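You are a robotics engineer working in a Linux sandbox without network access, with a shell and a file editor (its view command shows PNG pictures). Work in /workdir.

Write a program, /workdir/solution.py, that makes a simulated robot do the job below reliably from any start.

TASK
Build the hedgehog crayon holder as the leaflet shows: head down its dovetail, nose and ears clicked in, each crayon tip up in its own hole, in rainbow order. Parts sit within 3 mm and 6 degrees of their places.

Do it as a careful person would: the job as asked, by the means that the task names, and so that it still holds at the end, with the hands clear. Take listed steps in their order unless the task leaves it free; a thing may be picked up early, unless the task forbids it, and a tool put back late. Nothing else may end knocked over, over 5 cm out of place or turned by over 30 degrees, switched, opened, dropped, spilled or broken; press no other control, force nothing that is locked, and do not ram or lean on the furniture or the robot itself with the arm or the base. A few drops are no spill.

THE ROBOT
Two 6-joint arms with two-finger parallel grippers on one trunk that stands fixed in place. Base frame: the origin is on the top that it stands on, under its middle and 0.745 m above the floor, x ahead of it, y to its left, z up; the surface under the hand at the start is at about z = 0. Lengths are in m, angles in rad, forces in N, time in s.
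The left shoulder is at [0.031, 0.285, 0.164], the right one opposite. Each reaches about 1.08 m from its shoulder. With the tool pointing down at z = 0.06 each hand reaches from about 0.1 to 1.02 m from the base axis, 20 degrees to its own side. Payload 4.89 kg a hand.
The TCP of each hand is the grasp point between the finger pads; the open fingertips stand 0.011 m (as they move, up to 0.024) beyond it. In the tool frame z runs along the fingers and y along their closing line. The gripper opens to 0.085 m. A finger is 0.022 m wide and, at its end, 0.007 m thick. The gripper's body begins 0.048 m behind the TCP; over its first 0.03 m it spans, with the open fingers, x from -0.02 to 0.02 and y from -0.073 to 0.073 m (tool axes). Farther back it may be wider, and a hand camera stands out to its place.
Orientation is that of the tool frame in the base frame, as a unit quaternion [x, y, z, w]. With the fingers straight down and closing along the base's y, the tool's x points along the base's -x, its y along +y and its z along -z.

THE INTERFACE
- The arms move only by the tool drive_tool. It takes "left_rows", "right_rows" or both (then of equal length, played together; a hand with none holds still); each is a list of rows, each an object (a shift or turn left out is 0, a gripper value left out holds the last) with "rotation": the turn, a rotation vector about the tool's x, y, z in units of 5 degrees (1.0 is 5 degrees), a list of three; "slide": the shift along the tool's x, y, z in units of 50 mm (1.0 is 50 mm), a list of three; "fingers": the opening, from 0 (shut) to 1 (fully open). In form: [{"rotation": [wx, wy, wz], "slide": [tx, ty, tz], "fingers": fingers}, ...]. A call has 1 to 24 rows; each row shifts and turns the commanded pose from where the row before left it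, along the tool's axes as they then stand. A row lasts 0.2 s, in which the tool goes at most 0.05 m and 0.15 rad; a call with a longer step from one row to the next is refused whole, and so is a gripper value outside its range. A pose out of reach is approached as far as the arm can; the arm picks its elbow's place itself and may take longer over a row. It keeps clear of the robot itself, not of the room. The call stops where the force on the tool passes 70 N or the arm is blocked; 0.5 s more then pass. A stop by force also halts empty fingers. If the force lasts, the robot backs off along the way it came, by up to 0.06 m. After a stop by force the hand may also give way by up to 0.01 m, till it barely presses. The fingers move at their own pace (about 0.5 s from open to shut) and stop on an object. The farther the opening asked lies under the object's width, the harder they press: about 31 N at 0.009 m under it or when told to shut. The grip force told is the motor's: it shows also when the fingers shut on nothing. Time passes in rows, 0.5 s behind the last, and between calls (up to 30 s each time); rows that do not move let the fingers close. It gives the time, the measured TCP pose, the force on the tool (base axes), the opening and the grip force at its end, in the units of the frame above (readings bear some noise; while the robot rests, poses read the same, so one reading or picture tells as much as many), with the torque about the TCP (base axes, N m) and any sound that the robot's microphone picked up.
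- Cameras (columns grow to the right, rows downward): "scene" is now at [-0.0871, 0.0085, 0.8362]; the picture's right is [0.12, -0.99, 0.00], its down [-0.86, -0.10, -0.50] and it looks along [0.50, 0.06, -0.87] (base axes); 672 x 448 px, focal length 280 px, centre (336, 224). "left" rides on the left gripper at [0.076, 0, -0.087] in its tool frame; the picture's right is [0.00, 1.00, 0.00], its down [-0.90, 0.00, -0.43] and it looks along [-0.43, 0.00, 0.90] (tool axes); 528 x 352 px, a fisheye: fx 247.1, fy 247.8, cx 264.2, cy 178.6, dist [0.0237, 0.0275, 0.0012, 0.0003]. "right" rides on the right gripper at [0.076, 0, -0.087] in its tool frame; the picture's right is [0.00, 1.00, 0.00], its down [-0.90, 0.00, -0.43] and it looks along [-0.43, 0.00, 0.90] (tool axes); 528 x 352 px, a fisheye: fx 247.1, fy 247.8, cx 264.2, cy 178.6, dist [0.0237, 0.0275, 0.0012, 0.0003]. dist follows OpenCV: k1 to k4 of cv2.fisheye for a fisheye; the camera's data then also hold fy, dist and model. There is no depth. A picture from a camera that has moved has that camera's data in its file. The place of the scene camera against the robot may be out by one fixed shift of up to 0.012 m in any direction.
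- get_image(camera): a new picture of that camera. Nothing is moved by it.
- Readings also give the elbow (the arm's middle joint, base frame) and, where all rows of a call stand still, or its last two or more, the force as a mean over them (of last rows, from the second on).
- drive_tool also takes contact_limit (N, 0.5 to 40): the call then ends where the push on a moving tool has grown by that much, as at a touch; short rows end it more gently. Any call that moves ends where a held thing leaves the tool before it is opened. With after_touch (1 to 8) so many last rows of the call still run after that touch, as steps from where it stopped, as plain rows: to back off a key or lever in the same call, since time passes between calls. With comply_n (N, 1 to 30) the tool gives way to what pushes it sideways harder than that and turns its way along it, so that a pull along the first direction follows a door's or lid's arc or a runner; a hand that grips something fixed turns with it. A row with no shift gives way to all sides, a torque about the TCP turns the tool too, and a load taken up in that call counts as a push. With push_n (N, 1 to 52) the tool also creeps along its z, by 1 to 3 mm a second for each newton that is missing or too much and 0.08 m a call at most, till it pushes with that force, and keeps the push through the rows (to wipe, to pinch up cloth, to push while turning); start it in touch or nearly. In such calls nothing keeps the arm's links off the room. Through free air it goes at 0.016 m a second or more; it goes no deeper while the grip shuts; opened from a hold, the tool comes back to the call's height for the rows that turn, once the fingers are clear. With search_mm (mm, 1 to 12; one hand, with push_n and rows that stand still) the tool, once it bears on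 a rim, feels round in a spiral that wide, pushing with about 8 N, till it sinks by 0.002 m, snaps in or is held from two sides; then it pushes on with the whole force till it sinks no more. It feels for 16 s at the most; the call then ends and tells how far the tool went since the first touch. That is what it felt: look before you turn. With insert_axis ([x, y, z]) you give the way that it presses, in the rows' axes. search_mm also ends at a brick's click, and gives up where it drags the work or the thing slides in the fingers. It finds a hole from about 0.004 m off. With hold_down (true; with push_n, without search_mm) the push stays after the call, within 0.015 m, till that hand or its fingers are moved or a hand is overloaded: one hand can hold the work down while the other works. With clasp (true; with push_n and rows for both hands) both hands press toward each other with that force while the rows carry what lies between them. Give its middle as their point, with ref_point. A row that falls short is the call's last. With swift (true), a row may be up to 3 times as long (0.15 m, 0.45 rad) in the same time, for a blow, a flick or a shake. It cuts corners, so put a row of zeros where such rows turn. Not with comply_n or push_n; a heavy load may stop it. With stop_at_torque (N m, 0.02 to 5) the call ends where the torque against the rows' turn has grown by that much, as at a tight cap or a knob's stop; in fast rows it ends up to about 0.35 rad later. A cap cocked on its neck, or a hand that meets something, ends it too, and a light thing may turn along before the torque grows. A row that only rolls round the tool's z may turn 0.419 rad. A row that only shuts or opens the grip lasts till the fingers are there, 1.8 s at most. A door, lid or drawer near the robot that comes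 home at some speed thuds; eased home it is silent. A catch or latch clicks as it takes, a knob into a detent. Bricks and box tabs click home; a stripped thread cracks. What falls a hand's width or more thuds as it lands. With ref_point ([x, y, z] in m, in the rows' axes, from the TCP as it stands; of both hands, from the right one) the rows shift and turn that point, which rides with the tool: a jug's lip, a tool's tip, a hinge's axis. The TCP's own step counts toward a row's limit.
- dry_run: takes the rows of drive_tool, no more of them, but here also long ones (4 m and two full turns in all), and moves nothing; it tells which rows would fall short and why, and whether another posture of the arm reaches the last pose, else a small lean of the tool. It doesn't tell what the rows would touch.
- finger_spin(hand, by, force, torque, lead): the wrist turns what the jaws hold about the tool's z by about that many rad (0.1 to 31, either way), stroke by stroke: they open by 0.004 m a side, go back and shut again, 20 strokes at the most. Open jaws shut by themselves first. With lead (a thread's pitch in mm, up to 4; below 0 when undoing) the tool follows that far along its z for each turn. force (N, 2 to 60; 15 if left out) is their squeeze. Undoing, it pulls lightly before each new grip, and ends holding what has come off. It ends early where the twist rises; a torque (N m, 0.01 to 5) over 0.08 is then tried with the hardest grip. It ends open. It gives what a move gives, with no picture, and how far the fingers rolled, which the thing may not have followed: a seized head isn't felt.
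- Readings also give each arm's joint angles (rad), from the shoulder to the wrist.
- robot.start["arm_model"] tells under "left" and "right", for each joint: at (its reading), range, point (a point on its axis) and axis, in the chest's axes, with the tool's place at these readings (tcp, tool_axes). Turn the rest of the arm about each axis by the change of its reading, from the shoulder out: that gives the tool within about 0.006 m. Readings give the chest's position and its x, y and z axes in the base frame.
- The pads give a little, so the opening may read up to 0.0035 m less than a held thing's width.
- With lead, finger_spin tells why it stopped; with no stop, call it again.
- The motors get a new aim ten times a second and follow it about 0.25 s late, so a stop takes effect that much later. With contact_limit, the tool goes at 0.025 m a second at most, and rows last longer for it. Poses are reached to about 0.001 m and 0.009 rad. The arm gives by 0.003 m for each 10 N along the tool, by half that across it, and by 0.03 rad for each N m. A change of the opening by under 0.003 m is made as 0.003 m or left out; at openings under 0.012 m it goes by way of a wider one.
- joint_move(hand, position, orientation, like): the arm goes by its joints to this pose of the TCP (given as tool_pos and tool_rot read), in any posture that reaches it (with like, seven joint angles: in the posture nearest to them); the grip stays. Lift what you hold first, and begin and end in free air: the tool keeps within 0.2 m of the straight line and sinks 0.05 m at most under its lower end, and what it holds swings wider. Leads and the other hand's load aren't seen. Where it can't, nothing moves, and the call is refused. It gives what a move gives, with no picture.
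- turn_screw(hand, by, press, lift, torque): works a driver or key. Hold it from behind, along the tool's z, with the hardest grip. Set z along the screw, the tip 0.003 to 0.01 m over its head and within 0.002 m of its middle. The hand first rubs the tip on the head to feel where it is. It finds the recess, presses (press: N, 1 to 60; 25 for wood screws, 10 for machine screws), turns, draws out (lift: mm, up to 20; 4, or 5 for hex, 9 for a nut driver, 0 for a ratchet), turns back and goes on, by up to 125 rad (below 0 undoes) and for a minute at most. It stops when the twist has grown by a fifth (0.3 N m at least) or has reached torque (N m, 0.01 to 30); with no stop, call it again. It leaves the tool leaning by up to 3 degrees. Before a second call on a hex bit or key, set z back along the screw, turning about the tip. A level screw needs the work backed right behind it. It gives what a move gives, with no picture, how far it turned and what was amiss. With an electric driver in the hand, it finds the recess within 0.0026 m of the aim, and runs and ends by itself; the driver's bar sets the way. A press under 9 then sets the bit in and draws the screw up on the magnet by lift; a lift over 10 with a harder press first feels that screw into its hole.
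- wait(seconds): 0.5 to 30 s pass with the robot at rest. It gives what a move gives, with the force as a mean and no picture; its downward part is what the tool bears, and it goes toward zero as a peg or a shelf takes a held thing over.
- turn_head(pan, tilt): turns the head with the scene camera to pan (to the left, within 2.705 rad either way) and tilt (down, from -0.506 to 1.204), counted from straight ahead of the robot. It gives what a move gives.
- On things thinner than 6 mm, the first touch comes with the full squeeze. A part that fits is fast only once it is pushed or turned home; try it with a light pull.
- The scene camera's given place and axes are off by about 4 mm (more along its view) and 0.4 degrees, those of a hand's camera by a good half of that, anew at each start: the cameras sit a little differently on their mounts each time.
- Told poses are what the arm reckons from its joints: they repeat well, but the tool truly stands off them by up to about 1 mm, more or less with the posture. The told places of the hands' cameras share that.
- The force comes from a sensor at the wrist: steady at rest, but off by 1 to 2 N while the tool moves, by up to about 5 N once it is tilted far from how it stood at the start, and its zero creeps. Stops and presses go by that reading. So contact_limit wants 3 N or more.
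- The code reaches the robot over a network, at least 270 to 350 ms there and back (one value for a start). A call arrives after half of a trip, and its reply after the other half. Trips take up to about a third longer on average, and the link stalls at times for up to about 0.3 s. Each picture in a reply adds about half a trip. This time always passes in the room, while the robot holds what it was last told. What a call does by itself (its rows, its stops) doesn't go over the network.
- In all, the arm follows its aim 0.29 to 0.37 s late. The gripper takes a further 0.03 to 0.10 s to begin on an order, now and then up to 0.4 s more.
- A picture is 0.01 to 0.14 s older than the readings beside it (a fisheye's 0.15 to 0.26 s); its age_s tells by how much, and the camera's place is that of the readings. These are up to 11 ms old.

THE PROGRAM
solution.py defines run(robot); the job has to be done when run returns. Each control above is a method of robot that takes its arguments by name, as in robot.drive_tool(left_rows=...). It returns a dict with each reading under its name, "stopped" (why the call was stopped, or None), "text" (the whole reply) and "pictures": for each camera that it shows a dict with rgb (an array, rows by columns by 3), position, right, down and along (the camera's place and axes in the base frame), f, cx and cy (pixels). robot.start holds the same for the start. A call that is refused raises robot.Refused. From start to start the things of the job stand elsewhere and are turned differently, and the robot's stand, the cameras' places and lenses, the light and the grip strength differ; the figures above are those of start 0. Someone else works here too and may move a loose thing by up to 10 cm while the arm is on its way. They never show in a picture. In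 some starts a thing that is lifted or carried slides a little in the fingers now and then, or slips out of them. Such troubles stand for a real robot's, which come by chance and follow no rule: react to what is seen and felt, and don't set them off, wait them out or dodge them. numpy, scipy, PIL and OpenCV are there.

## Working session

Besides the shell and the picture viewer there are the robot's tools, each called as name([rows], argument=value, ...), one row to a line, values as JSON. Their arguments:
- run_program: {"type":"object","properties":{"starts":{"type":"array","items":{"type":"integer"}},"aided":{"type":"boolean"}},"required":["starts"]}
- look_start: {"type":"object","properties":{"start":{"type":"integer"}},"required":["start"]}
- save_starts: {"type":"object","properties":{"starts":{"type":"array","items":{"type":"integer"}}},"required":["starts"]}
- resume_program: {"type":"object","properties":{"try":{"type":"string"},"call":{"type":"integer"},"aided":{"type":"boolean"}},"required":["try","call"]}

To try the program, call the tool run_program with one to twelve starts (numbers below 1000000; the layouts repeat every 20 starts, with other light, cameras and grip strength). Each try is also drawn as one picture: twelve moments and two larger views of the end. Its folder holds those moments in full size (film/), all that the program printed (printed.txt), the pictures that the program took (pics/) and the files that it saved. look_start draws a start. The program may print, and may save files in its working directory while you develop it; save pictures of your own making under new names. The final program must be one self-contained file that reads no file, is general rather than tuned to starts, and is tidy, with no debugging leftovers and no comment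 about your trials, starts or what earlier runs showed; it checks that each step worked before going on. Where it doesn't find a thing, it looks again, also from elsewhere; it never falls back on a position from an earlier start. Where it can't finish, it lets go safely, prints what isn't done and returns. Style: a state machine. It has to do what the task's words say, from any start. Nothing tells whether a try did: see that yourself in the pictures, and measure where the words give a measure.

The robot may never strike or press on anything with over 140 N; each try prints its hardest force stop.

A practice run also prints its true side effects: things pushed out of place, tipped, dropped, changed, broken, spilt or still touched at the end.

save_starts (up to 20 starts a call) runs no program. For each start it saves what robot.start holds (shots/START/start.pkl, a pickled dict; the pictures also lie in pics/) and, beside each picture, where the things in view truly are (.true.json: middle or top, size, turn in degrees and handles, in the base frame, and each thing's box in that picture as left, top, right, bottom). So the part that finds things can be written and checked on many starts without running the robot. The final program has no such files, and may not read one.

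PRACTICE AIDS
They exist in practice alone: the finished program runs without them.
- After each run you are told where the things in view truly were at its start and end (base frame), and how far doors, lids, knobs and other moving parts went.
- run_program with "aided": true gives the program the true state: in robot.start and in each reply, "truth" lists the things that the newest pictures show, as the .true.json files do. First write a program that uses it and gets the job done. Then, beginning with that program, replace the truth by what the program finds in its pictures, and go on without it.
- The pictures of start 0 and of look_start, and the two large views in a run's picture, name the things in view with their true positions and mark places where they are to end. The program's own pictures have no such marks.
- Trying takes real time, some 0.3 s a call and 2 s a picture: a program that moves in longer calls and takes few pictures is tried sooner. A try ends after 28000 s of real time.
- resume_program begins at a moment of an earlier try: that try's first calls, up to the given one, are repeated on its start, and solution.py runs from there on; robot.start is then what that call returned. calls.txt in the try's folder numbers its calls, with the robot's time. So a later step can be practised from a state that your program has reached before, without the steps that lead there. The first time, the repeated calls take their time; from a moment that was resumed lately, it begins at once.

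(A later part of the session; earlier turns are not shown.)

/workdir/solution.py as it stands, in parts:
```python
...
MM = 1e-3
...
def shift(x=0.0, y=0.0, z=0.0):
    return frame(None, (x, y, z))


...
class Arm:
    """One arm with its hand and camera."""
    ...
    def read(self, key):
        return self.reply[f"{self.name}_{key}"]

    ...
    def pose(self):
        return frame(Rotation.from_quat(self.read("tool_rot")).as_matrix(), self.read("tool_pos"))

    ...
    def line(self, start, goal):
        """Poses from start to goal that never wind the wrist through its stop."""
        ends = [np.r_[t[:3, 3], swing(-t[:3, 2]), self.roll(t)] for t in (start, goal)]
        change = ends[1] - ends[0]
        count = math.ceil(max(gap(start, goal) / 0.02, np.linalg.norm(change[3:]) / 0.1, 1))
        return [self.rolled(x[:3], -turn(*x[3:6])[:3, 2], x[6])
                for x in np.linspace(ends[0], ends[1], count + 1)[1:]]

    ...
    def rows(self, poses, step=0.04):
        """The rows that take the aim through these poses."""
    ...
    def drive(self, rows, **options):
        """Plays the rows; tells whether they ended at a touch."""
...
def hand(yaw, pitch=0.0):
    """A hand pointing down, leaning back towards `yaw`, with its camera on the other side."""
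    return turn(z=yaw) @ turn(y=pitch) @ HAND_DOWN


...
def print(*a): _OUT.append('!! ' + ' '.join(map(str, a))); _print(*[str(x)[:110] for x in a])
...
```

```bash
cd /workdir; cat src/40_arm.py src/45_parts.py
```

```text
# ---------------------------------------------------------------- the arms

class Trouble(Exception):
    """A step went wrong in a way that a fresh look and another try may mend."""


class Room:
    """What a hand must keep clear of: the given things, the board and the table."""

    def __init__(self, things, board):
        skins = [carry(t.pose, t.shape.skin) for t in things if t.pose is not None]
        self.points = np.concatenate(skins + [np.full((1, 3), 9.0)])
        self.tree = cKDTree(self.points)
        self.board = board

    def floor(self, points):
        if self.board is None:
            return np.full(np.shape(points)[:-1], BOARD_TOP)
        local = carry(inverse(self.board), points)[..., :2]
        return BOARD_TOP * np.all(np.abs(local) < BOARD_HALF + 2 * MM, axis=-1)

    def distance(self, points):
        return float(self.tree.query(points, distance_upper_bound=0.12)[0].min())

    def around_hand(self, tool, width):
        """The hand's least spare room towards things, and towards the floor."""
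        boxes = gripper_boxes(width)
        near = self.points[self.tree.query_ball_point(carry(tool, (0.02, 0, -0.06)), 0.16)]
        local = carry(inverse(tool), near)
        local[:, 1] = np.abs(local[:, 1])
        beyond = np.maximum(boxes[:, None, :3] - local, local - boxes[:, None, 3:6])
        spare = np.linalg.norm(np.maximum(beyond, 0), axis=-1) + np.minimum(beyond.max(axis=-1), 0)
        corners = carry(tool, [block((b[0], b[3]), (-b[4], b[4]), (b[2], b[5])) for b in boxes])
        height = corners[..., 2] - self.floor(corners) - boxes[:, 6:]
        return float((spare - boxes[:, 6:]).min(initial=0.1)), float(height.min())


class Arm:
    """One arm with its hand and camera."""

    MARGIN = 0.018
    LINK_ROOM = 0.06
    ROLL_LIMIT = 2.98

    def __init__(self, robot, name):
        self.robot, self.name = robot, name
        self.reply = robot.start
        self.aim = self.pose
        self.mount = np.zeros(6)
        self.calibrated = False
        self.load = None
        self.grasp = None
        self.snapped = False
        model = robot.start["arm_model"][name]
        joints = np.array(model["point"]) + robot.start["chest position"]
        self.base = joints[0]
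        self.shoulder_offset, self.forearm_offset, self.wrist_offset = (
            (joints[i] - self.base) @ unit(model["axis"][1]) for i in (1, 4, 5))
        self.upper_arm, self.forearm = 0.425, 0.392
        self.side = math.copysign(1.0, self.base[1])

    def read(self, key):
        return self.reply[f"{self.name}_{key}"]

    @property
    def pose(self):
        return frame(Rotation.from_quat(self.read("tool_rot")).as_matrix(), self.read("tool_pos"))

    @property
    def width(self):
        return min(self.read("width"), FULL_OPENING)

    @property
    def yaw(self):
        return heading(self.aim[:3, 1]) - math.pi / 2

    # -- kinematics

    def wrist(self, position, along):
        """The wrist's centre, the axis of the elbow and the axis of the fifth joint."""
        centre = position - WRIST_TO_TCP * along
        out = centre - self.base
        bearing = heading(out) - math.asin(np.clip(self.wrist_offset / np.hypot(*out[:2]), -1, 1))
        hinge = np.array([-math.sin(bearing), math.cos(bearing), 0.0])
        return centre, hinge, unit(np.cross(along, hinge))

    def roll(self, tool):
        fifth = self.wrist(tool[:3, 3], tool[:3, 2])[2]
        return math.atan2(fifth @ tool[:3, 1], -fifth @ tool[:3, 0])

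    def rolled(self, position, along, roll):
        fifth = self.wrist(position, along)[2]
        x = np.cross(along, fifth) * -math.sin(roll) - fifth * math.cos(roll)
        return frame(np.c_[x, np.cross(along, x), along], position)

    def links(self, tool):
        """Points along the forearm and the wrist, or None if the pose is out of reach."""
        centre, hinge, fifth = self.wrist(tool[:3, 3], tool[:3, 2])
        knee = centre - 0.1 * fifth
        end = knee + (self.forearm_offset - self.wrist_offset) * hinge
        start = self.base + self.forearm_offset * hinge
        outward = np.cross(hinge, UP)
        reach = np.linalg.norm(end - start)
        if (not 0.22 < reach < 0.79 or (end - start) @ outward < 0.12
                or (centre - start) @ outward < 0.19 or abs(self.roll(tool)) > self.ROLL_LIMIT):
            return None
        lift = math.acos((reach ** 2 + self.upper_arm ** 2 - self.forearm ** 2)
                         / (2 * reach * self.upper_arm))
        elbow = start + self.upper_arm * carry(turn(*(-lift * hinge)), unit(end - start))
        chain = [(elbow, end), (end - 0.02 * unit(knee - end), knee),
                 (knee - 0.015 * fifth, centre + 0.015 * fifth),
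                 (centre - 0.025 * tool[:3, 2], centre + 0.08 * tool[:3, 2])]
        return np.concatenate([np.linspace(a, b, 8) for a, b in chain])

    def fits(self, tool, room):
        """Whether the arm reaches this pose with its links clear."""
        links = self.links(tool)
        return (links is not None and links[:, 2].min() > self.LINK_ROOM + BOARD_TOP
                and room.distance(links) > self.LINK_ROOM)

    def spare(self, tool, room, width):
        """The least spare room of the hand and its load on the way through the air."""
        spare = min(room.around_hand(tool, width))
        if self.load:
            skin = carry(tool @ self.grasp, self.load.shape.skin)
            spare = min(spare, room.distance(skin), skin[:, 2].min() - BOARD_TOP)
        return spare

    def line(self, start, goal):
        """Poses from start to goal that never wind the wrist through its stop."""
        ends = [np.r_[t[:3, 3], swing(-t[:3, 2]), self.roll(t)] for t in (start, goal)]
        change = ends[1] - ends[0]
        count = math.ceil(max(gap(start, goal) / 0.02, np.linalg.norm(change[3:]) / 0.1, 1))
        return [self.rolled(x[:3], -turn(*x[3:6])[:3, 2], x[6])
                for x in np.linspace(ends[0], ends[1], count + 1)[1:]]

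    def route(self, goal, room, opening):
        """The lowest way up, across and down that keeps clear of things, or None."""
        start, widths = self.pose, (self.width, opening)
        least = [min(self.MARGIN, self.spare(end, room, width) - 1.5 * MM)
                 for end, width in zip((start, goal), widths)]
        for height in np.arange(max(start[2, 3], goal[2, 3]), 0.45, 0.015):
            over = [shift(z=height - end[2, 3]) @ end for end in (start, goal)]
            across = self.line(*over)
            if all(self.spare(pose, room, width) >= self.MARGIN and self.fits(pose, room)
                   for pose in across for width in set(widths)):
                up, down = self.line(start, over[0]), self.line(over[1], goal)
                if all(self.spare(pose, room, width) >= limit
                       for leg, width, limit in zip((up, down), widths, least) for pose in leg):
                    return up, across, down
        return None

    # -- motion

    def rows(self, poses, step=0.04):
        """The rows that take the aim through these poses."""
        rows = []
        for pose in poses:
            change = inverse(self.aim) @ pose
            twist = rotation_vector(change)
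            count = math.ceil(max(gap(self.aim, pose) / step, np.linalg.norm(twist) / 0.14, 1e-6))
            for i in range(count):
                slide = turn(*(-twist * i / count))[:3, :3] @ change[:3, 3] / count
                rows.append({"rotation": (twist / count / (5 * DEG)).tolist(),
                             "slide": (slide / (50 * MM)).tolist()})
            self.aim = pose
        return rows

    def drive(self, rows, **options):
        """Plays the rows; tells whether they ended at a touch."""
        for first in range(0, len(rows), 24):
            self.reply = self.robot.drive_tool(**{f"{self.name}_rows": rows[first:first + 24]}, **options)
            self.snapped |= "snap" in self.reply["text"]
            if self.load:
                self.load.pose = self.pose @ self.grasp
            stopped = self.reply["stopped"]
            if stopped:
                self.aim = self.pose
                if "as was asked" in stopped:
                    return True
                raise Trouble(f"the {self.name} hand was stopped: {stopped}")
        if gap(self.aim, self.pose) > 8 * MM and not options:
            self.aim = self.pose
            raise Trouble(f"the {self.name} hand fell short of its aim")
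        return False

    def move(self, goal):
        self.drive(self.rows([goal], 0.012) + [{}])

    def feel(self, goal, step, force):
        """Moves towards the goal in short rows; tells whether it met that force on the way."""
        return self.drive(self.rows([goal], step), contact_limit=force)

    def settle(self, goal):
        """Goes to a near goal and corrects by the readings until it stands there."""
        for _ in range(4):
            self.aim = self.pose
            if gap(self.aim, goal) < 0.15 * MM:
                break
            self.move(goal)

    def travel(self, goal, room, opening=None):
        """Goes to the goal through free air, setting the opening aloft; tells whether there was a way."""
        legs = self.route(goal, room, self.width if opening is None else opening)
        if legs:
            self.aim = self.pose
            up, across, down = (self.rows(leg) for leg in legs)
            if opening is not None and abs(opening - self.width) > 2 * MM:
                across[0]["fingers"] = opening / FULL_OPENING
                across += [{}] * (4 - len(across))
            self.drive(up + across + down + [{}])
        return bool(legs)

    def set_opening(self, width):
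        self.drive([{"fingers": width / FULL_OPENING}])

    def picture(self):
        picture = self.robot.get_image(camera=self.name)["pictures"][self.name]
        return View(self.name, picture, self.mount, self.pose, self.width)


HAND_DOWN = turn(y=math.pi)
CAMERA = np.array([0.076, 0.0, -0.087])


def hand(yaw, pitch=0.0):
    """A hand pointing down, leaning back towards `yaw`, with its camera on the other side."""
    return turn(z=yaw) @ turn(y=pitch) @ HAND_DOWN


# ---------------------------------------------------------------- the parts

LEVEL = (3, 3, 0, 0, 0, 3)


class Hold:
    """A way to hold a part: the tool's pose in its frame, and the widths open and shut."""

    def __init__(self, pose, opening, width):
        self.pose, self.opening, self.width = pose, opening * MM, width * MM

    def spun(self, degrees):
        return Hold(self.pose @ turn(z=degrees * DEG), self.opening / MM, self.width / MM)


def slanted(lean, across, along, opening, width=14):
    """A hold on a round part, leaning from its axis, with the fingertips' edge at this place."""
    return Hold(shift(across * MM, 0, along * MM) @ hand(0, -lean * DEG) @ shift(z=-fingertip(width * MM)),
                opening, width)


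class Part(Thing):
    """A loose piece and where it belongs: at `seat` in its host, which it leaves along the seat's z.

    Each kind gives: `fitting_holds` and `moving_holds` (good only for putting it elsewhere),
    `entry` (how far above the seat it meets its host), `caught` (how far above the seat it may
    be let go), `top` (where to press it) and `slack` (its leeway in the fingers).
    """

    spins = np.array([0, 1, -1, 2, -2, 3, -3, 4, -4, 5, -5, 6]) * 30 * DEG
    clicks = False
    bearing = 17.5 * DEG

    def __init__(self, name, shape, host, seat, spot=None):
        super().__init__(name, shape)
        self.host, self.seat, self.spot = host, seat, spot
        self.leeway = None
        self.home = False
        self.tries = 0

    @property
    def goal(self):
        return self.host.pose @ self.seat

    def resting(self, place, yaw):
        return pointing(level(yaw), place + UP * KNOB_RADIUS) @ shift(*-self.shape.middle)

    def may_be_fitted(self):
        return True


class Head(Part):
    fitting_holds = [Hold(shift(13 * MM, 0, z * MM) @ hand(math.pi), opening, 54)
                     for z in (29, 34, 38) for opening in (72, 64)]
    moving_holds = [Hold(shift(x * MM, 0, z * MM) @ hand(yaw * DEG, pitch * DEG), opening, width)
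                    for x, z, opening, width in ((13, 29, 68, 54), (13, 38, 62, 54), (5, 34, 62, 54),
                                                 (21, 34, 62, 54), (55, 27, 33, 23))
                    for pitch in (0, 20, -20) for yaw in (180, 0)]
    entry, caught, top = 50 * MM, 3 * MM, (11 * MM, 0, 40 * MM)
    slack = (2, 0.5, 2, 0, 2, 0.5)
    play = (2, 2, 1, 0, 0, 2)
    standoff, way_out, pitch, verify_pitch = 12 * MM, 45 * MM, 0.7 * MM, 17
    spins = [0.0]
    bearing = 0.0

    def resting(self, place, yaw):
        return shift(*place) @ turn(z=yaw) @ shift(-self.shape.middle[0])


class Peg(Part):
    fitting_holds = [slanted(35, -3.3, 1.7, opening) for opening in (28, 22)]
    moving_holds = [slanted(lean, depth, along, opening).spun(flip)
                    for lean, depth in ((90, 5.5), (90, 3), (70, 2), (110, 2)) for along in (6, 11, 1)
                    for opening in (28, 20) for flip in (0, 180)
                    ] + [slanted(90, 5.5, 2.5, 34, 26).spun(flip) for flip in (90, -90)]
    entry, caught, top = STEM_LENGTH, 6.5 * MM, (0, 0, KNOB_LENGTH)
    slack = (0.5, 0.5, 2, 0, 1, 0)
    play = (0.5, 0.5, 3, 1, 1, 0)
    standoff, way_out, pitch, verify_pitch = 20 * MM, 25 * MM, 0.7 * MM, -25
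    clicks = True

    def may_be_fitted(self):
        """Only from lying flat is its place in the fingers known well enough."""
        return abs(self.pose[2, 2]) < 0.01


class Crayon(Part):
    fitting_holds = [slanted(0, 0, 46, 32), slanted(0, 0, 52, 24)] + [
        slanted(lean, 5.5 - 11 * math.cos(lean * DEG), 52, opening) for lean in (45, 55) for opening in (30, 22)]
    moving_holds = [slanted(90, depth, along, opening).spun(flip) for depth in (5.5, 3)
                    for along in (42, 55, 28, 68, 14) for opening in (30, 20) for flip in (0, 180)]
    entry, caught, top = HOLE_DEPTH, 10 * MM, (0, 0, CRAYON_LENGTH)
    slack = (0.5, 0.5, 3, 0.3, 1, 0)
    play = (0.5, 0.5, 2, 2, 2, 0)
    standoff, way_out, pitch = 50 * MM, 55 * MM, 1.0 * MM


def kit(body):
    """The parts in the leaflet's order."""
    head = Head("head", HEAD, body, shift(0.2 * MM))
    parts = [head] + [Peg(name, PEG, head, shift(*spot[0]) @ turn(z=math.pi), spot)
                      for name, spot in zip(PEG_HOLES, head.spots)]
    for (colour, side, hole), spot in zip(CRAYON_PLAN, body.spots):
        axis = unit([-math.tan(CRAYON_HOLES[hole][3] * DEG), side * math.tan(HOLE_SPLAY), 1])
        seat = shift(*spot[0]) @ turn(*swing(axis)) @ turn(z=math.pi) @ shift(z=-HOLE_DEPTH)
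        parts.append(Crayon(colour, CRAYON, body, seat, spot))
    return parts
```

```bash
cd /workdir; cat src/50_job.py; cat dev/tail.py; cat build.sh
```

```text
# ---------------------------------------------------------------- the job

class Job:
    """The state machine. Each state is a method that returns the next one."""

    TRIES = 7
    HOVER = 0.055
    AREA = ((0.39, 0.0), np.array([0.27, 0.60]))
    # Rounds of points on the table that each hand looks down on, y towards its own side.
    ROUNDS = [[(0.45, 0.33), (0.45, 0.11), (0.28, 0.11), (0.28, 0.33)],
              [(0.30, 0.50), (0.50, 0.46), (0.50, 0.22), (0.37, 0.22), (0.37, 0.0), (0.22, 0.05)]]
    # Places to try around the expected one, along and across the hand's lean.
    PATTERN = sorted(itertools.product(range(-4, 5), range(-2, 3)),
                     key=lambda p: math.hypot(p[0], 1.6 * p[1]))[:25]

    def __init__(self, robot):
        self.robot = robot
        self.arms = [Arm(robot, "left"), Arm(robot, "right")]
        self.racks = Thing("board", RACKS)
        self.leaflet = Thing("leaflet", LEAFLET)
        self.body = Thing("body", BODY)
        self.parts = kit(self.body)
        self.head, self.pegs, self.crayons = self.parts[0], self.parts[1:4], self.parts[4:]
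        self.overview = []
        self.due = self.part = self.head
        self.hold = self.spin = self.origin = None
        self.fitting = False

    def run(self):
        state = self.begin
        while state:
            DBG('--', state.__name__, self.part.name, self.arm.name, round(self.arm.reply['time']))  # DBG
            try:
                state = state()
            except Trouble as trouble:
                print(f"{self.part.name}: {trouble}")
                self.due.tries += 1
                state = self.recover if self.due.tries <= self.TRIES + 2 else None
        undone = [part.name for part in self.parts if not part.home]
        print("Not done: " + ", ".join(undone) if undone else "The hedgehog is built.")

    # -- the surroundings

    def things(self, *without):
        return [thing for thing in (self.racks, self.leaflet, self.body, *self.parts)
                if thing.pose is not None and thing not in without]

    def room(self, *without):
        return Room(self.things(self.arm.load, *without), self.racks.pose)

    def sights(self, views, point, *without):
        """The views, each with the mask of where nothing known stands in front of this point."""
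        return [(view, view.mask(self.things(*without), np.linalg.norm(point - view.eye))) for view in views]

    def match(self, thing, views, leeway, **options):
        """Fits a thing to the views; what is built onto it goes along."""
        score = fit(thing, self.sights(views, thing.middle, thing), leeway, **options)
        DBG('  match', thing.name, '%.2f' % score, thing=thing, views=views)  # DBG
        for part in self.parts:
            if part.home and thing in (part.host, self.body) and thing is not part:
                part.pose = part.goal
        return score

    def confirm(self, thing, views, leeway, least=0.4):
        before = thing.pose
        if self.match(thing, views, leeway) < least:
            thing.pose = before
            raise Trouble(f"the {thing.name} is not seen where it was expected")

    # -- moving and looking

    def go(self, goal, opening=None):
        if not self.arm.travel(goal, self.room(), opening):
            raise Trouble(f"the {self.arm.name} hand finds no free way")

    def park(self):
        self.go(shift(0.40, self.arm.side * 0.52, 0.34) @ hand(0), FULL_OPENING)

    def use(self, arm):
        if arm is not self.arm:
            self.park()
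            self.arm = arm

    def look(self, point, distance, thing=None, yaw=None, pitch=15, apart=()):
        """A picture of the point from about this attitude, or from the nearest one that is free."""
        arm, room, screens = self.arm, self.room(), self.room(thing)
        yaw = arm.yaw if yaw is None else yaw
        bearing = (arm.load or Part).bearing
        opening = None if arm.load else FULL_OPENING
        options = itertools.product(range(-180, 180, 30), {pitch, -15, 0, 15, 30, 45}, (0, 20, 45, 80))
        for swerve, lean, farther in sorted(options, key=lambda o: abs(o[0]) / 2 + abs(o[1] - pitch) + o[2]):
            attitude = hand(yaw + swerve * DEG, lean * DEG)
            ray = carry(attitude, (-math.sin(bearing), 0, math.cos(bearing)))
            eye = point - (distance + farther * MM) * ray
            tool = shift(*(eye - carry(attitude, CAMERA))) @ attitude
            if (all(angle(ray, point - view.eye) > 30 * DEG for view in apart)
                    and screens.distance(np.linspace(point - 0.02 * ray, eye, 30)) > 5 * MM
                    and arm.fits(tool, room) and arm.spare(tool, room, opening or arm.width) > arm.MARGIN
                    and arm.travel(tool, room, opening)):
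                return arm.picture()
        raise Trouble("there is no free place to look from")

    # -- finding things

    def read_overview(self):
        """Finds everything that is not yet built in from the pictures of the whole table."""
        loose = [part for part in self.parts if not part.home]
        for part in loose:
            part.pose = part.leeway = None
        chart = Chart([(view, view.free) for view in self.overview], *self.AREA)
        self.racks.pose = search_board(chart)
        if self.racks.pose is None:
            return
        self.leaflet.pose = search_leaflet(chart, self.racks.pose)
        self.find_racked([part for part in self.crayons if part in loose])
        self.find_body(chart)
        if self.head in loose:
            self.find_head(chart)
        self.match(self.racks, self.overview, (3, 3, 0, 0, 0, 0.5))
        for crayon in self.crayons:
            if crayon.pose is None:
                self.find_crayon(crayon, self.overview, *self.AREA)
        self.find_pegs([part for part in self.pegs if part in loose], self.overview, *self.AREA)

    def nearest(self, point, views):
        """The views that show this point best."""
        views = [view for view in views if inside(view.free, view.project(point))]
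        return sorted(views, key=lambda view: np.linalg.norm(point - view.eye))[:3]

    def find_racked(self, crayons):
        poses = [self.racks.pose @ shift(*hole) @ turn(z=-math.pi / 2) for hole in RACK_HOLES]
        shafts = [carry(pose, np.outer(np.linspace(0.035, 0.07, 8), UP)) for pose in poses]
        colours = [colour_at(shaft, [(view, view.free) for view in self.nearest(shaft[4], self.overview)])
                   for shaft in shafts]
        errors = np.reshape([colour_error(colours, crayon.name) for crayon in crayons], (-1, len(poses)))
        for row, column in zip(*linear_sum_assignment(errors.clip(max=0.4))):
            if errors[row, column] < 0.3:
                crayons[row].pose, crayons[row].leeway = poses[column], (3, 3, 0, 0.1, 0.1, 0)

    def find_body(self, chart):
        body = self.body
        if body.pose is None or self.match(body, self.nearest(body.middle, self.overview), LEVEL) < 0.45:
            body.pose = search_spots(chart, body.spots + (self.head.spots if self.head.home else []))
            if body.pose is not None and self.match(body, self.nearest(body.middle, self.overview), LEVEL) < 0.3:
                body.pose = None

    def find_head(self, chart):
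        head = self.head
        head.pose = search_spots(chart, head.spots)
        if head.pose is not None and self.match(head, self.nearest(head.middle, self.overview), LEVEL) < 0.3:
            head.pose = None

    def find_pegs(self, pegs, views, middle, half):
        """Gives each of the pegs the likeliest knob of its colour within this area."""
        chart = Chart([(view, view.mask(self.things(*pegs))) for view in views], middle, half)
        found = []
        for knob, contrast in search_knobs(chart, self.room())[:2 * len(pegs) + 1] if pegs else ():
            sights = self.sights(self.nearest(knob, views), knob, *pegs)
            guesses = [pointing(level(yaw * DEG) - slope * UP, knob) @ shift(z=-KNOB_LENGTH / 2)
                       for yaw in range(0, 360, 30) for slope in (0, 0.8)]
            score, pose = best_fit(PEG, guesses, sights, (1.5, 3, 3, 15, 5, 0))
            red, green, _ = colour_at(carry(pose, lathe((5 * MM, 3 * MM), (10 * MM, 3 * MM))), sights)
            DBG('  knob', knob.round(3), '%.2f %.2f red %.2f' % (contrast, score, (red - green) / (green + 15)))  # DBG
            if score > 0.5:
                found.append((score * contrast, red - green < 0.22 * (green + 15), pose))
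        for peg in pegs:
            peg.pose = None
            for _, black, pose in sorted(found, key=lambda f: -f[0]):
                if (peg.pose is None and black == (peg.name == "nose")
                        and all(gap(pose, other.pose) > 8 * MM for other in self.things() if other in self.pegs)):
                    peg.pose = pose

    def find_crayon(self, crayon, views, middle, half):
        chart = Chart([(view, view.mask(self.things(crayon))) for view in views], middle, half)
        rod = search_colour(chart, crayon.name)
        crayon.pose = None
        if rod:
            centre, axis = rod
            guesses = [pointing(way * axis, centre) @ shift(z=along * MM - CRAYON_LENGTH / 2)
                       for way in (1, -1) for along in (-16, -8, 0, 8, 16)]
            sights = self.sights(self.nearest(centre, views), centre)
            score, pose = best_fit(CRAYON, guesses, sights, (5, 5, 8, 10, 10, 0), 7 * MM)
            DBG('  rod', centre.round(3), axis.round(2), '%.2f' % score)  # DBG
            crayon.pose = pose if score > 0.5 else None

    # -- states: getting to know the scene

    def begin(self):
        for self.arm in self.arms:
            self.park()
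        return self.survey

    def survey(self):
        self.overview = []
        for points in self.ROUNDS:
            for arm in sorted(self.arms, key=lambda arm: arm is not self.arm):
                self.use(arm)
                self.overview += [self.look(np.array([x, arm.side * y, 0.0]), 0.33, yaw=0) for x, y in points]
            self.read_overview()
            if all(thing.pose is not None for thing in (self.racks, self.body, self.due)):
                return self.choose if all(arm.calibrated for arm in self.arms) else self.calibrate
        if self.racks.pose is None or self.body.pose is None:
            raise Trouble("the board or the body is not found")
        self.due.tries += 2
        return self.choose if all(arm.calibrated for arm in self.arms) else self.calibrate

    def calibrate(self):
        """Measures how each camera sits on its hand, by the body's holes seen from five sides."""
        for arm in sorted(self.arms, key=lambda arm: arm is not self.arm):
            self.use(arm)
            back = carry(self.body.pose, (-0.07, 0, 0.05))
            views = [self.look(back, 0.16, self.body, arm.side * yaw * DEG, pitch)
                     for yaw, pitch in ((90, 20), (40, 30), (0, -8), (-90, 20), (-150, 5))]
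            mount = np.zeros(6)
            if self.match(self.body, views, (10, 10, 0, 0, 0, 5), reach=8 * MM, mount=mount) < 0.5:
                raise Trouble("the body is not seen well from close by")
            DBG('  mount', (mount[:3] / MM).round(2), (mount[3:] / DEG).round(2))  # DBG
            arm.mount, arm.calibrated = mount, True
            for view in self.overview:
                if view.camera == arm.name:
                    view.remount(mount)
        self.read_overview()
        return self.choose

    # -- states: fetching a part

    def choose(self):
        todo = [part for part in self.parts
                if not part.home and part.tries < self.TRIES and (part.host is self.body or self.head.home)]
        if not todo:
            return self.review
        self.due = self.part = todo[0]
        if self.due.pose is None:
            return self.survey
        if self.due is self.head:
            self.part = next((peg for peg in self.pegs if self.in_the_heads_place(peg)), self.head)
        return self.plan

    def in_the_heads_place(self, part):
        place = Room([Thing("place", HEAD, self.head.goal)], None)
        return (part is not self.head and not self.head.home and part.pose is not None
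                and place.distance(carry(part.pose, part.shape.skin)) < 0.022)

    def plan(self):
        part = self.part
        if part.leeway is None:
            return self.inspect
        self.fitting = part is self.due and part.may_be_fitted()
        choice = self.fitting and self.best_hold(part, part.fitting_holds, True)
        if not choice:
            self.fitting = False
            choice = self.best_hold(part, part.moving_holds, False)
        if not choice:
            raise Trouble("there is no room to take hold of it")
        arm, self.hold, self.spin = choice
        self.use(arm)
        return self.approach

    def by_nearness(self, point):
        return sorted(self.arms, key=lambda arm: np.linalg.norm(point - arm.base) - 0.1 * (arm is self.arm))

    def best_hold(self, part, holds, fitting):
        """The arm, hold and spin about the part's axis that leave the fingers most room."""
        room, options = self.room(part), []
        for hold, spin in itertools.product(holds, part.spins):
            tool = part.pose @ turn(z=spin) @ hold.pose
            if tool[2, 2] < -0.5:
                rooms = [room.around_hand(tool, hold.width)] + [
                    room.around_hand(shift(z=z) @ tool, hold.opening) for z in np.linspace(0, self.HOVER, 5)]
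                spare, height = np.min(rooms, axis=0)
                if spare > 0.3 * MM and height > 0.8 * MM:
                    options.append((min(spare, 4 * MM), hold, spin, tool))
        for _, hold, spin, tool in sorted(options, key=lambda option: -option[0]):
            for arm in self.by_nearness(part.middle):
                if (arm.fits(tool, room) and arm.fits(shift(z=self.HOVER) @ tool, room)
                        and (not fitting or self.way_in(part, arm, inverse(hold.pose), hold.width))):
                    return arm, hold, spin
        return None

    def inspect(self):
        """Measures a part that was only seen from afar, from two sides."""
        part = self.part
        self.use(self.by_nearness(part.middle)[0])
        middle = part.middle
        views = [self.look(middle, 0.15, part, pitch=5)]
        if part is self.head:
            self.confirm(part, views, LEVEL)
            part.leeway = LEVEL
            return self.choose
        views.append(self.look(middle, 0.15, part, pitch=35, apart=views))
        if part in self.pegs:
            self.find_pegs([part], views, middle, 0.02)
        else:
            self.find_crayon(part, views, middle, 0.06)
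        if part.pose is None:
            raise Trouble("it is not seen where it was expected")
        self.match(part, views, (3, 3, 3, 10, 10, 0))
        axis, middle = part.pose[:3, 2], part.middle
        floor = BOARD_TOP * (middle[2] > KNOB_RADIUS + BOARD_TOP / 2)
        length = np.ptp(part.shape.skin[:, 2])
        if abs(axis[2]) * length < 5 * MM and abs(middle[2] - KNOB_RADIUS - floor) < 2.5 * MM:
            part.pose = part.resting(np.r_[middle[:2], floor], heading(axis))
            part.leeway = (0, 3, 3, 10, 0, 0)
            self.confirm(part, views, part.leeway)
        else:
            part.pose = pointing(axis, part.pose[:3, 3])
            part.leeway = (0.3, 3, 3, 3, 0.5, 0)
        return self.choose

    def approach(self):
        """Looks again from just above the part, as it may have been moved."""
        part, before = self.part, self.part.pose
        self.go(shift(z=self.HOVER) @ part.pose @ turn(z=self.spin) @ self.hold.pose, self.hold.opening)
        self.confirm(part, [self.arm.picture()], part.leeway, 0.5)
        if gap(before, part.pose) > 5 * MM:
            raise Trouble("it has been moved")
        return self.take

    def take(self):
        arm, part, hold = self.arm, self.part, self.hold
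        self.origin = part.pose @ turn(z=self.spin)
        tool = self.origin @ hold.pose
        arm.settle(shift(z=self.HOVER) @ tool)
        if arm.feel(shift(z=1.5 * MM) @ tool, 4 * MM, 6):
            raise Trouble("the fingers met something on the way down")
        arm.settle(tool)
        arm.set_opening(0)
        DBG('  width %.1f' % (arm.width / MM), 'err', ((inverse(tool) @ arm.pose)[:3, 3] / MM).round(2))  # DBG
        if abs(arm.width - hold.width) > 4 * MM:
            raise Trouble("the fingers did not close on it as planned")
        error = inverse(arm.pose) @ tool
        arm.load = part
        arm.grasp = shift(error[0, 3], 0, error[2, 3]) @ turn(y=rotation_vector(error)[1]) @ inverse(hold.pose)
        arm.move(shift(z=0.03) @ arm.aim)
        return self.line_up if self.fitting else self.set_aside

    def let_go(self, way_out):
        arm = self.arm
        arm.load = None
        arm.set_opening(arm.width + 7 * MM)
        arm.aim = arm.pose
        arm.move(shift(*way_out) @ arm.aim)

    def set_aside(self):
        """Lays the part down on a free spot from which it can be taken for fitting."""
        arm, part, room = self.arm, self.part, self.room()
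        board, held = self.racks.pose, part.pose
        places = [carry(board, (x, y, 0)) for x in np.arange(-0.12, 0.121, 0.03) for y in np.arange(-0.33, 0.331, 0.03)]
        snout = heading(self.body.pose[:3, 0])
        wanted = carry(self.body.pose, (0.13, 0, 0))
        for place, yaw in itertools.product(sorted(places, key=lambda p: np.linalg.norm(p - wanted)),
                                            (0, 45, -45, 90, -90, 180)):
            part.pose = rest = part.resting(place, snout + yaw * DEG)
            tool = rest @ inverse(arm.grasp)
            good = (room.distance(carry(rest, part.shape.skin)) > 0.03 and not self.in_the_heads_place(part)
                    and arm.fits(tool, room) and room.around_hand(tool, arm.width + 7 * MM)[0] > 8 * MM
                    and self.best_hold(part, part.fitting_holds, False))
            part.pose = held
            if good and arm.travel(shift(z=0.03) @ tool, room):
                arm.feel(shift(z=4 * MM) @ tool, 3 * MM, 4) or arm.feel(tool, 1 * MM, 4)
                self.let_go(UP * 0.04)
                part.pose, part.leeway = rest, None
                self.due.tries += 1
                return self.choose
        raise Trouble("there is no free spot to lay it down")

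    # -- states: fitting a part

    def way_in(self, part, arm, grasp, width):
        """A spin about the seat's axis that the hand has room for, and how far above the seat it must stop."""
        room = self.room(part)
        for spin, stop in itertools.product(part.spins, np.arange(0, part.caught - 1.9 * MM, 1 * MM)):
            tools = [part.goal @ turn(z=spin) @ shift(z=z) @ inverse(grasp)
                     for z in (stop, part.entry, part.entry + part.standoff)]
            if all(min(room.around_hand(tool, opening)) > 0.5 * MM and arm.fits(tool, room)
                   for tool in tools for opening in (width, width + 7 * MM)):
                return turn(z=spin), stop
        return None

    def check_hold(self, view):
        """Measures where the part sits in the fingers by now."""
        arm, part = self.arm, self.part
        before = arm.grasp
        self.confirm(part, [view], part.slack, 0.3)
        arm.grasp = inverse(view.tool) @ part.pose
        DBG('  in hand', ((inverse(before) @ arm.grasp)[:3, 3] / MM).round(2), (rotation_vector(inverse(before) @ arm.grasp) / DEG).round(1))  # DBG

    def line_up(self):
        """Measures the host and the part in the hand afresh and brings the one over the other."""
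        arm, part, host = self.arm, self.part, self.part.host
        way = self.way_in(part, arm, arm.grasp, self.hold.width)
        if not way:
            raise Trouble("the hand has no room at the part's place")
        standoff = way[0] @ shift(z=part.entry + part.standoff) @ inverse(arm.grasp)
        steep = part.spot and standoff[2, 2] < -0.95
        if not steep:
            yaw = heading((part.goal @ standoff)[:3, 1]) - math.pi / 2
            top = carry(host.pose, np.mean([spot[0] for spot in host.spots], axis=0))
            self.confirm(host, [self.look(top, 0.16, host, yaw, round(part.bearing / DEG))], LEVEL)
        self.go(part.goal @ standoff)
        view = arm.picture()
        self.check_hold(view)
        if steep:
            self.confirm(host, [view], LEVEL)
        elif part.spot:
            self.match(host, [view], (0, 0.5, 0, 0, 0, 0))
        return self.insert

    def feel_in(self, seat, entry, stop, caught):
        """Lowers the load into a seat, trying places round about while it lands on the rim."""
        arm, rim = self.arm, entry
        for offset in self.PATTERN:
            def at(height):
                return seat @ shift(*np.multiply(offset, arm.load.pitch), height) @ inverse(arm.grasp)
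            arm.settle(at(rim + 3 * MM))
            f0 = np.array(arm.read('ft_force'))  # DBG
            touched = arm.feel(at(entry - 4 * MM), 0.7 * MM, 4) or arm.feel(at(stop or -2 * MM), 1.3 * MM, 7)
            height = (inverse(seat) @ arm.load.pose)[2, 3]
            DBG('  probe', offset, touched, ((inverse(seat) @ arm.load.pose)[:3, 3] / MM).round(2), ((arm.read('ft_force') - f0) @ seat[:3, :3]).round(1))  # DBG
            if height < caught:
                return
            rim = max(rim, height)
            arm.move(at(rim + 3 * MM))
        raise Trouble("it does not go in")

    def insert(self):
        arm, part = self.arm, self.part
        way = self.way_in(part, arm, arm.grasp, self.hold.width)
        if not way:
            raise Trouble("the hand has no room at the part's place")
        seat = part.goal @ way[0]
        arm.snapped = False
        arm.settle(seat @ shift(z=part.entry + part.standoff) @ inverse(arm.grasp))
        if arm.feel(seat @ shift(z=part.entry + 3 * MM) @ inverse(arm.grasp), 3 * MM, 4):
            arm.move(seat @ shift(z=part.entry + part.standoff) @ inverse(arm.grasp))
            raise Trouble("it met something above its place")
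        self.feel_in(seat, part.entry, way[1], part.caught)
        self.let_go(seat[:3, 2] * part.way_out)
        part.pose = part.goal
        return self.verify

    def seat_error(self, part, views):
        """How far above its seat the part is seen; raises if it is not in its place at all."""
        part.pose = part.goal
        self.confirm(part, views, part.play, 0.35)
        error = inverse(part.goal) @ part.pose
        DBG('  seat', (error[:3, 3] / MM).round(1), (rotation_vector(error) / DEG).round(1))  # DBG
        if np.hypot(*error[:2, 3]) > 3 * MM or angle(error[:3, 2], UP) > 6 * DEG:
            raise Trouble("it does not sit in its place")
        return error[2, 3]

    def verify(self):
        part = self.part
        view = self.arm.picture() if part in self.crayons else self.look(part.middle, 0.14, part, pitch=part.verify_pitch)
        proud = self.seat_error(part, [view])
        if part.clicks and not self.arm.snapped or proud > 2 * MM:
            return self.press
        return self.accept

    def press(self):
        """Pushes the part home with the shut fingertips."""
        arm, part, room = self.arm, self.part, self.room(self.part)
        axis = part.goal[:3, 2]
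        for spin in Part.spins:
            tool = part.goal @ shift(*part.top) @ turn(z=spin) @ HAND_DOWN @ shift(z=-fingertip(0))
            above = shift(*(0.025 * axis)) @ tool
            if min(room.around_hand(tool, 0)) > 1 * MM and arm.fits(tool, room) and arm.travel(above, self.room(), 0):
                break
        else:
            raise Trouble("the hand has no room to press it")
        arm.settle(above)
        arm.feel(shift(*(8 * MM * axis)) @ tool, 3 * MM, 5)
        for force in (20, 40) if part.clicks else (12,):
            arm.feel(shift(*(-force * 0.5 * MM * axis)) @ tool, 1.2 * MM, force)
            DBG('  press', force, arm.snapped, ((inverse(tool) @ arm.pose)[:3, 3] / MM).round(1), arm.read('ft_force'))  # DBG
            if arm.snapped:
                break
        arm.move(above)
        if part.clicks and not arm.snapped:
            raise Trouble("it did not click in")
        return self.accept

    def accept(self):
        part = self.part
        part.home, part.pose = True, part.goal
        part.host.spots = [spot for spot in part.host.spots if spot is not part.spot]
        return self.choose

    # -- states: trouble and the end

    def recover(self):
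        arm = self.arm
        if arm.load and arm.width > self.hold.width / 2:
            return self.put_back
        if arm.load or arm.width < 0.06:
            self.let_go(UP * 0.03)
        if not self.part.home:
            self.part.pose = None
        return self.survey if self.due.tries < self.TRIES else self.finish

    def put_back(self):
        arm, part = self.arm, self.part
        tool = self.origin @ inverse(arm.grasp)
        self.go(shift(z=0.04) @ tool)
        arm.settle(shift(z=0.04) @ tool)
        arm.feel(tool, 1.5 * MM, 5)
        self.let_go(UP * self.HOVER)
        part.pose = self.origin
        return self.survey

    def review(self):
        return self.finish

    def finish(self):
        self.park()
        return None


def run(robot):
    Job(robot).run()


# ======== development logging
import pickle, traceback, time as _time
np.set_printoptions(suppress=True, linewidth=200)
_OUT = []
def _truth_of(thing, truth):
    key = {'left ear': ' ear', 'right ear': ' ear'}.get(thing.name, thing.name)
    c = [t for t in truth or [] if key in t['name']]
    return min(c, key=lambda t: np.linalg.norm(t['centre'] - thing.middle)) if c else None
def DBG(*a, thing=None, views=None):
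    a = list(a)
    if thing is not None:
        a.append((thing.middle / MM).round(1)); a.append('yaw %.1f' % (heading(thing.pose[:3, 0 if thing.shape.spots else 2]) / DEG))
        t = _truth_of(thing, _LOG.log[-1]['truth'])
        if t: a += ['err', ((thing.middle - t['centre']) / MM).round(1), 'T', t['yaw'], t['tilt']]
        _LOG.fits.append((len(_LOG.log) - 1, thing.name, thing.pose.copy(), [getattr(v, 'index', None) for v in views]))
    _OUT.append(' '.join(str(x) for x in a))
class Log:
    def __init__(s, robot): s.r = robot; s.start = robot.start; s.log = []; s.fits = []; s.state = robot.start; s.n = 0
    def drive_tool(s, **k):
        s.state = r = s.r.drive_tool(**k); s.n += 1
        for l in r['text'].split('\n'):
            if not l.startswith(('time', 'left_', 'right_', 'chest', 'head pan', 'left joints', 'right joints')) and not l.endswith(': touch'): _OUT.append('   >> %d %s' % (s.n, l[:150]))
        return r
    def wait(s, **k):
        s.n += 1; return s.r.wait(**k)
    def get_image(s, camera):
        r = s.r.get_image(camera=camera); s.n += 1
        s.log.append(dict(tag=None, hand=camera, pic=r['pictures'][camera], truth=r.get('truth'), state={k: v for k, v in s.state.items() if k not in ('pictures', 'truth', 'text')}))
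        _OUT.append('   pic %d (call %d)' % (len(s.log) - 1, s.n)); return r
_picture = Arm.picture
def _pic(self):
    v = _picture(self); v.index = len(_LOG.log) - 1; _LOG.log[-1].update(mount=self.mount.copy(), things=[(t.name, t.pose.copy()) for t in _JOB.things()], grasp=self.grasp if self.load else None); return v
Arm.picture = _pic
_print = print
def print(*a): _OUT.append('!! ' + ' '.join(map(str, a))); _print(*[str(x)[:110] for x in a])
def run(robot):
    global _LOG, _JOB
    _LOG = Log(robot); t0 = _time.process_time()
    try:
        _JOB = Job(_LOG); _JOB.run()
    except BaseException:
        _OUT.append(traceback.format_exc()); _print(traceback.format_exc()[-600:])
    finally:
        _OUT.append('cpu %.0f calls %d' % (_time.process_time() - t0, _LOG.n))
        open('dbg.txt', 'w').write('\n'.join(_OUT) + '\n'); pickle.dump(_LOG.log, open('log.pkl', 'wb')); pickle.dump(_LOG.fits, open('fits.pkl', 'wb'))
#!/bin/bash
cd /workdir
if [ "$1" = final ]; then cat src/*.py | grep -v '# DBG$' > solution.py; else cat src/*.py dev/tail.py > solution.py; fi
python -m py_compile solution.py && wc -l solution.py
```

View /workdir/start0/pics/000_scene.png

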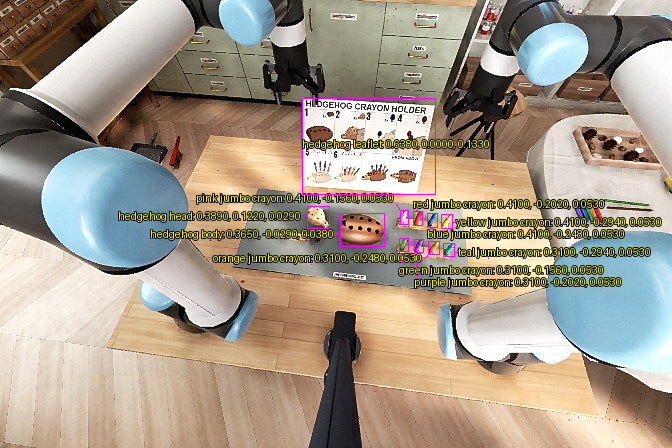

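```bash
cd /workdir; ls runs dev; ls runs/015*; grep -v "^   pic" runs/015*/dbg.txt | grep -v knob | cut -c1-130 | sed -n 1,110p
```

```text
dev:
ba1.pkl
ba1.py
base.py
collect.py
e1.py
e2.py
e3.py
e4.py
e5.py
e6.py
e7.py
e8.py
e9.py
geo.py
h.py
leaf.py
m2.py
mont.py
mounts.pkl
sf2.py
sh.py
shapefit.py
show.py
start0.py
t1.py
t2.py
t3.py
t4.py
t5.py
t6.py
t7.py
t8.py
t9.py
tail.py
vis0.py

runs:
002_start1
003_start0
004_start0
005_start0
006_start0
007_start0
008_start0
009_start0
010_start0
011_start0
012_start0
013_start19
013_start9
014_start0
014_start11
014_start14
014_start16
014_start17
014_start18
014_start3
014_start6
014_start8
015_start0
calls.txt
dbg.txt
film
film.png
fits.pkl
log.pkl
pics
printed.txt
solution.py
-- begin head left 0
-- survey head right 10
  match body 0.71 [362.5 -28.4  38. ] yaw 89.4 err [-2.5  0.6 -0. ] T -90.0 0
  match head 0.75 [386.5 121.2  29. ] yaw -123.0 err [-2.5 -0.8  0. ] T 57.0 0
  match board 0.64 [355.9 -25.3  17.5] yaw 0.0 err [ 10.9 -25.3   4.5] T -90.0 0
-- calibrate head left 50
  match body 0.82 [365.1 -28.5  38. ] yaw 89.7 err [ 0.1  0.5 -0. ] T -90.0 0
  mount [ 0.2   1.34 -1.4 ] [-0.33  0.15  0.26]
  match body 0.80 [364.3 -28.4  38. ] yaw 90.0 err [-0.7  0.6 -0. ] T -90.0 0
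  mount [-2.43  3.79 -6.49] [-0.12  0.03 -0.03]
  match body 0.83 [364.1 -28.4  38. ] yaw 89.7 err [-0.9  0.6 -0. ] T -90.0 0
  match head 0.80 [389.2 122.4  29. ] yaw -122.9 err [0.2 0.4 0. ] T 57.0 0
  match board 0.67 [358.4 -25.7  17.5] yaw 0.0 err [ 13.4 -25.7   4.5] T -90.0 0
-- choose head right 127
-- plan head right 127
-- inspect head right 127
  match head 0.81 [389.2 122.1  29. ] yaw -122.8 err [0.2 0.1 0. ] T 57.0 0
-- choose head left 157
-- plan head left 157
-- approach head left 157
  match head 0.75 [389.4 122.   29. ] yaw -122.8 err [ 0.4 -0.   0. ] T 57.0 0
-- take head left 161
  width 54.0 err [-0.14  0.67  0.  ]
-- line_up head left 180
  match body 0.91 [365.8 -28.4  38. ] yaw 89.8 err [ 0.8  0.6 -0. ] T -90.0 0
  match head 0.62 [366.2  70.2  91.4] yaw 89.7 err [ 0.2 -0.8  0.4] T -90.0 0
  in hand [-0.48 -0.42  0.53] [ 0.  -0.1  0.2]
-- insert head left 192
   >> 77 stopped in row 10 (left hand): the force on the tool changed by as much as was asked; the commanded pose now lies on the 
  probe (0, 0) True [-0.07  0.45 38.49] [-0.3  0.3  0.6]
   >> 83 stopped in row 11 (left hand): the force on the tool changed by as much as was asked; the commanded pose now lies on the 
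  probe (-1, 0) True [-1.15  0.35 48.73] [-0.2 -0.1  0.7]
   >> 89 stopped in row 10 (left hand): the force on the tool changed by as much as was asked; the commanded pose now lies on the 
  probe (1, 0) True [ 0.85 -0.85 48.33] [ 1.  -0.2  1.4]
   >> 96 stopped in row 4 (left hand): the force on the tool changed by as much as was asked; the commanded pose now lies on the r
  probe (0, -1) True [ 0.65 -0.19 48.34] [0.7 0.3 0.9]
   >> 102 stopped in row 11 (left hand): the force on the tool changed by as much as was asked; the commanded pose now lies on the
  probe (0, 1) True [ 0.41  0.78 48.35] [0.6 0.2 1.3]
   >> 108 stopped in row 11 (left hand): the force on the tool changed by as much as was asked; the commanded pose now lies on the
  probe (-1, -1) True [-1.09 -0.51 48.65] [0.1 0.  1.2]
   >> 114 stopped in row 11 (left hand): the force on the tool changed by as much as was asked; the commanded pose now lies on the
  probe (-1, 1) True [-0.19  0.45 48.36] [ 0.5 -0.6  1.1]
   >> 121 stopped in row 9 (left hand): the force on the tool changed by as much as was asked; the commanded pose now lies on the 
  probe (1, -1) True [ 1.02 -1.14 39.16] [0.4 0.5 0.7]
   >> 128 stopped in row 21 (left hand): the force on the tool changed by as much as was asked; the commanded pose now lies on the
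  probe (1, 1) True [ 1.43 -0.23 24.29] [0.6 0.6 1.6]
   >> 136 stopped in row 4 (left hand): the force on the tool changed by as much as was asked; the commanded pose now lies on the 
  probe (-2, 0) True [-1.15 -0.21 16.23] [ 1.6 -0.4  1.7]
   >> 144 stopped in row 4 (left hand): the force on the tool changed by as much as was asked; the commanded pose now lies on the 
  probe (2, 0) True [ 0.87 -0.18 16.17] [-0.   0.6  1.7]
   >> 152 stopped in row 3 (left hand): the force on the tool changed by as much as was asked; the commanded pose now lies on the 
  probe (-2, -1) True [-1.62 -1.11 15.97] [-0.4 -0.9  0.6]
   >> 160 stopped in row 3 (left hand): the force on the tool changed by as much as was asked; the commanded pose now lies on the 
  probe (-2, 1) True [-1.67  1.05 16.19] [ 0.1 -1.5  2. ]
   >> 168 stopped in row 4 (left hand): the force on the tool changed by as much as was asked; the commanded pose now lies on the 
  probe (2, -1) True [ 1.15 -0.76 16.13] [ 0.6 -0.2  2. ]
   >> 176 stopped in row 4 (left hand): the force on the tool changed by as much as was asked; the commanded pose now lies on the 
  probe (2, 1) True [ 0.99  0.89 16.11] [ 0.6 -0.5  1.2]
   >> 184 stopped in row 3 (left hand): the force on the tool changed by as much as was asked; the commanded pose now lies on the 
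  probe (-3, 0) True [-1.59 -0.07 16.25] [-0.7 -0.1  2.5]
   >> 192 stopped in row 4 (left hand): the force on the tool changed by as much as was asked; the commanded pose now lies on the 
  probe (3, 0) True [ 1.49 -0.37 16.21] [ 0.8 -0.4  1.4]
   >> 200 stopped in row 4 (left hand): the force on the tool changed by as much as was asked; the commanded pose now lies on the 
  probe (0, -2) True [-0.23 -0.95 16.07] [-0.5 -0.2  2. ]
   >> 208 stopped in row 3 (left hand): the force on the tool changed by as much as was asked; the commanded pose now lies on the 
  probe (0, 2) True [-0.17  0.69 15.99] [ 0.1 -0.2  1.8]
   >> 216 stopped in row 3 (left hand): the force on the tool changed by as much as was asked; the commanded pose now lies on the 
  probe (-1, -2) True [-1.26 -2.13 16.09] [-0.9 -0.7  0.8]
   >> 224 stopped in row 3 (left hand): the force on the tool changed by as much as was asked; the commanded pose now lies on the 
  probe (-1, 2) True [-1.13  0.89 16.17] [-1.  -0.9  1.8]
   >> 232 stopped in row 3 (left hand): the force on the tool changed by as much as was asked; the commanded pose now lies on the 
  probe (1, -2) True [ 0.83 -1.45 16.09] [-0.5  0.6  1.2]
   >> 240 stopped in row 4 (left hand): the force on the tool changed by as much as was asked; the commanded pose now lies on the 
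  probe (1, 2) True [ 0.63  1.78 16.09] [-0.9  0.9  1. ]
   >> 247 stopped in row 24 (left hand): the force on the tool changed by as much as was asked; the commanded pose now lies on the
  probe (-3, -1) True [-2.23 -0.52 16.08] [0.3 0.5 0.8]
   >> 255 stopped in row 3 (left hand): the force on the tool changed by as much as was asked; the commanded pose now lies on the 
  probe (-3, 1) True [-2.35 -0.61 15.93] [ 1.7 -1.   2.3]
!! head: it does not go in
-- recover head left 590
-- put_back head left 590
   >> 259 stopped in row 19 (left hand): the force on the tool changed by as much as was asked; the commanded pose now lies on the
-- survey head left 606
  match body 0.82 [363.9 -30.9  38. ] yaw 90.4 err [-1.1  0.1 -0. ] T -89.0 0
  match head 0.81 [391.1 122.7  29. ] yaw -122.4 err [ 0.1 -0.3  0. ] T 57.0 0
  match board 0.66 [358.6 -25.9  17.5] yaw 0.0 err [ 13.6 -25.9   4.5] T -90.0 0
-- choose head right 647
-- plan head right 647
-- inspect head right 647
  match head 0.81 [391.3 122.8  29. ] yaw -122.5 err [ 0.3 -0.2  0. ] T 57.0 0
-- choose head left 671
-- plan head left 671
-- approach head left 671
  match head 0.65 [391.  122.5  29. ] yaw -122.8 err [ 0.  -0.5  0. ] T 57.0 0
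-- take head left 675
  width 54.0 err [-0.08 -0.08 -1.  ]
-- line_up head left 694
  match body 0.92 [365. -31.  38.] yaw 90.6 err [ 0. -0. -0.] T -89.0 0
  match head 0.76 [364.5  67.7  91.3] yaw 90.9 err [ 0.5 -1.3 -0.7] T -89.0 0
  in hand [-0.47 -0.1  -0.24] [ 0.  -0.4  0.4]
-- insert head left 706
   >> 311 stopped in row 10 (left hand): the force on the tool changed by as much as was asked; the commanded pose now lies on the
  probe (0, 0) True [-0.44  0.16 37.9 ] [-0.1  1.3  0.6]
   >> 318 stopped in row 11 (left hand): the force on the tool changed by as much as was asked; the commanded pose now lies on the
  probe (-1, 0) True [-0.88  0.2  37.12] [ 0.3 -0.   1.4]
   >> 325 stopped in row 11 (left hand): the force on the tool changed by as much as was asked; the commanded pose now lies on the
  probe (1, 0) True [ 0.09  0.35 37.84] [-1.5  0.2  1.4]
  probe (0, -1) False [-1.15 -0.27 -0.  ] [-0.2  1.2  5.2]
-- verify head left 776
  match head 0.83 [364.5  67.   26.9] yaw 90.6 err [ 0.5 -1.  -2.1] T -89.0 0
```

```bash
cd /workdir; cat > dev/x1.py <<'EOF'
import pickle
def run(robot):
    arm = Arm(robot, "left")
    log = []
    def rec(tag):
        log.append(dict(tag=tag, aim=arm.aim.copy(), pose=arm.pose.copy(), q=np.array(arm.read("joint angles")), t=arm.reply["time"], f=np.array(arm.read("ft_force"))))
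    def mv(goal, tag, pad=1, step=0.012, **o):
        arm.drive(arm.rows([goal], step) + [{}] * pad, **o); rec(tag)
    G = shift(0.365, 0.05, 0.20) @ hand(-math.pi / 2)
    arm.drive(arm.rows(arm.line(arm.pose, G)) + [{}]); rec("arrive")
    for i in range(3):
        arm.drive([{}]); rec("still")
    for d in (0.3, 0.6, 0.9, 1.2, 1.5, 1.8, 1.5, 1.2, 0.9, 0.6, 0.3, 0):
        mv(shift(d * MM) @ G, "x%.1f" % d)
    for d in (0.3, 0.6, 0.9, 1.2, 1.5, 1.8, 1.5, 1.2, 0.9, 0.6, 0.3, 0):
        mv(shift(0, d * MM) @ G, "y%.1f" % d)
    for i in range(3):
        mv(shift(z=5 * MM) @ G, "up5"); mv(G, "down5")
    for i in range(3):
        mv(shift(z=20 * MM) @ G, "up20"); mv(G, "down20")
    for i in range(3):
        mv(shift(z=10 * MM) @ G, "up10"); mv(G, "feel10", 0, 0.7 * MM, contact_limit=4)
    for i in range(2):
        mv(shift(z=10 * MM) @ G, "up10"); mv(G, "fast feel10", 0, 5 * MM, contact_limit=4)
    for d in ((10, 0), (-10, 0), (0, 10), (0, -10)):
        mv(shift(d[0] * MM, d[1] * MM) @ G, "side"); mv(G, "back %d %d" % d)
    pickle.dump(log, open("x1.pkl", "wb"))
    print(arm.reply["text"])
EOF
cat src/10* src/15* src/20* src/40* dev/x1.py > solution.py
```

```text
(no output)
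```

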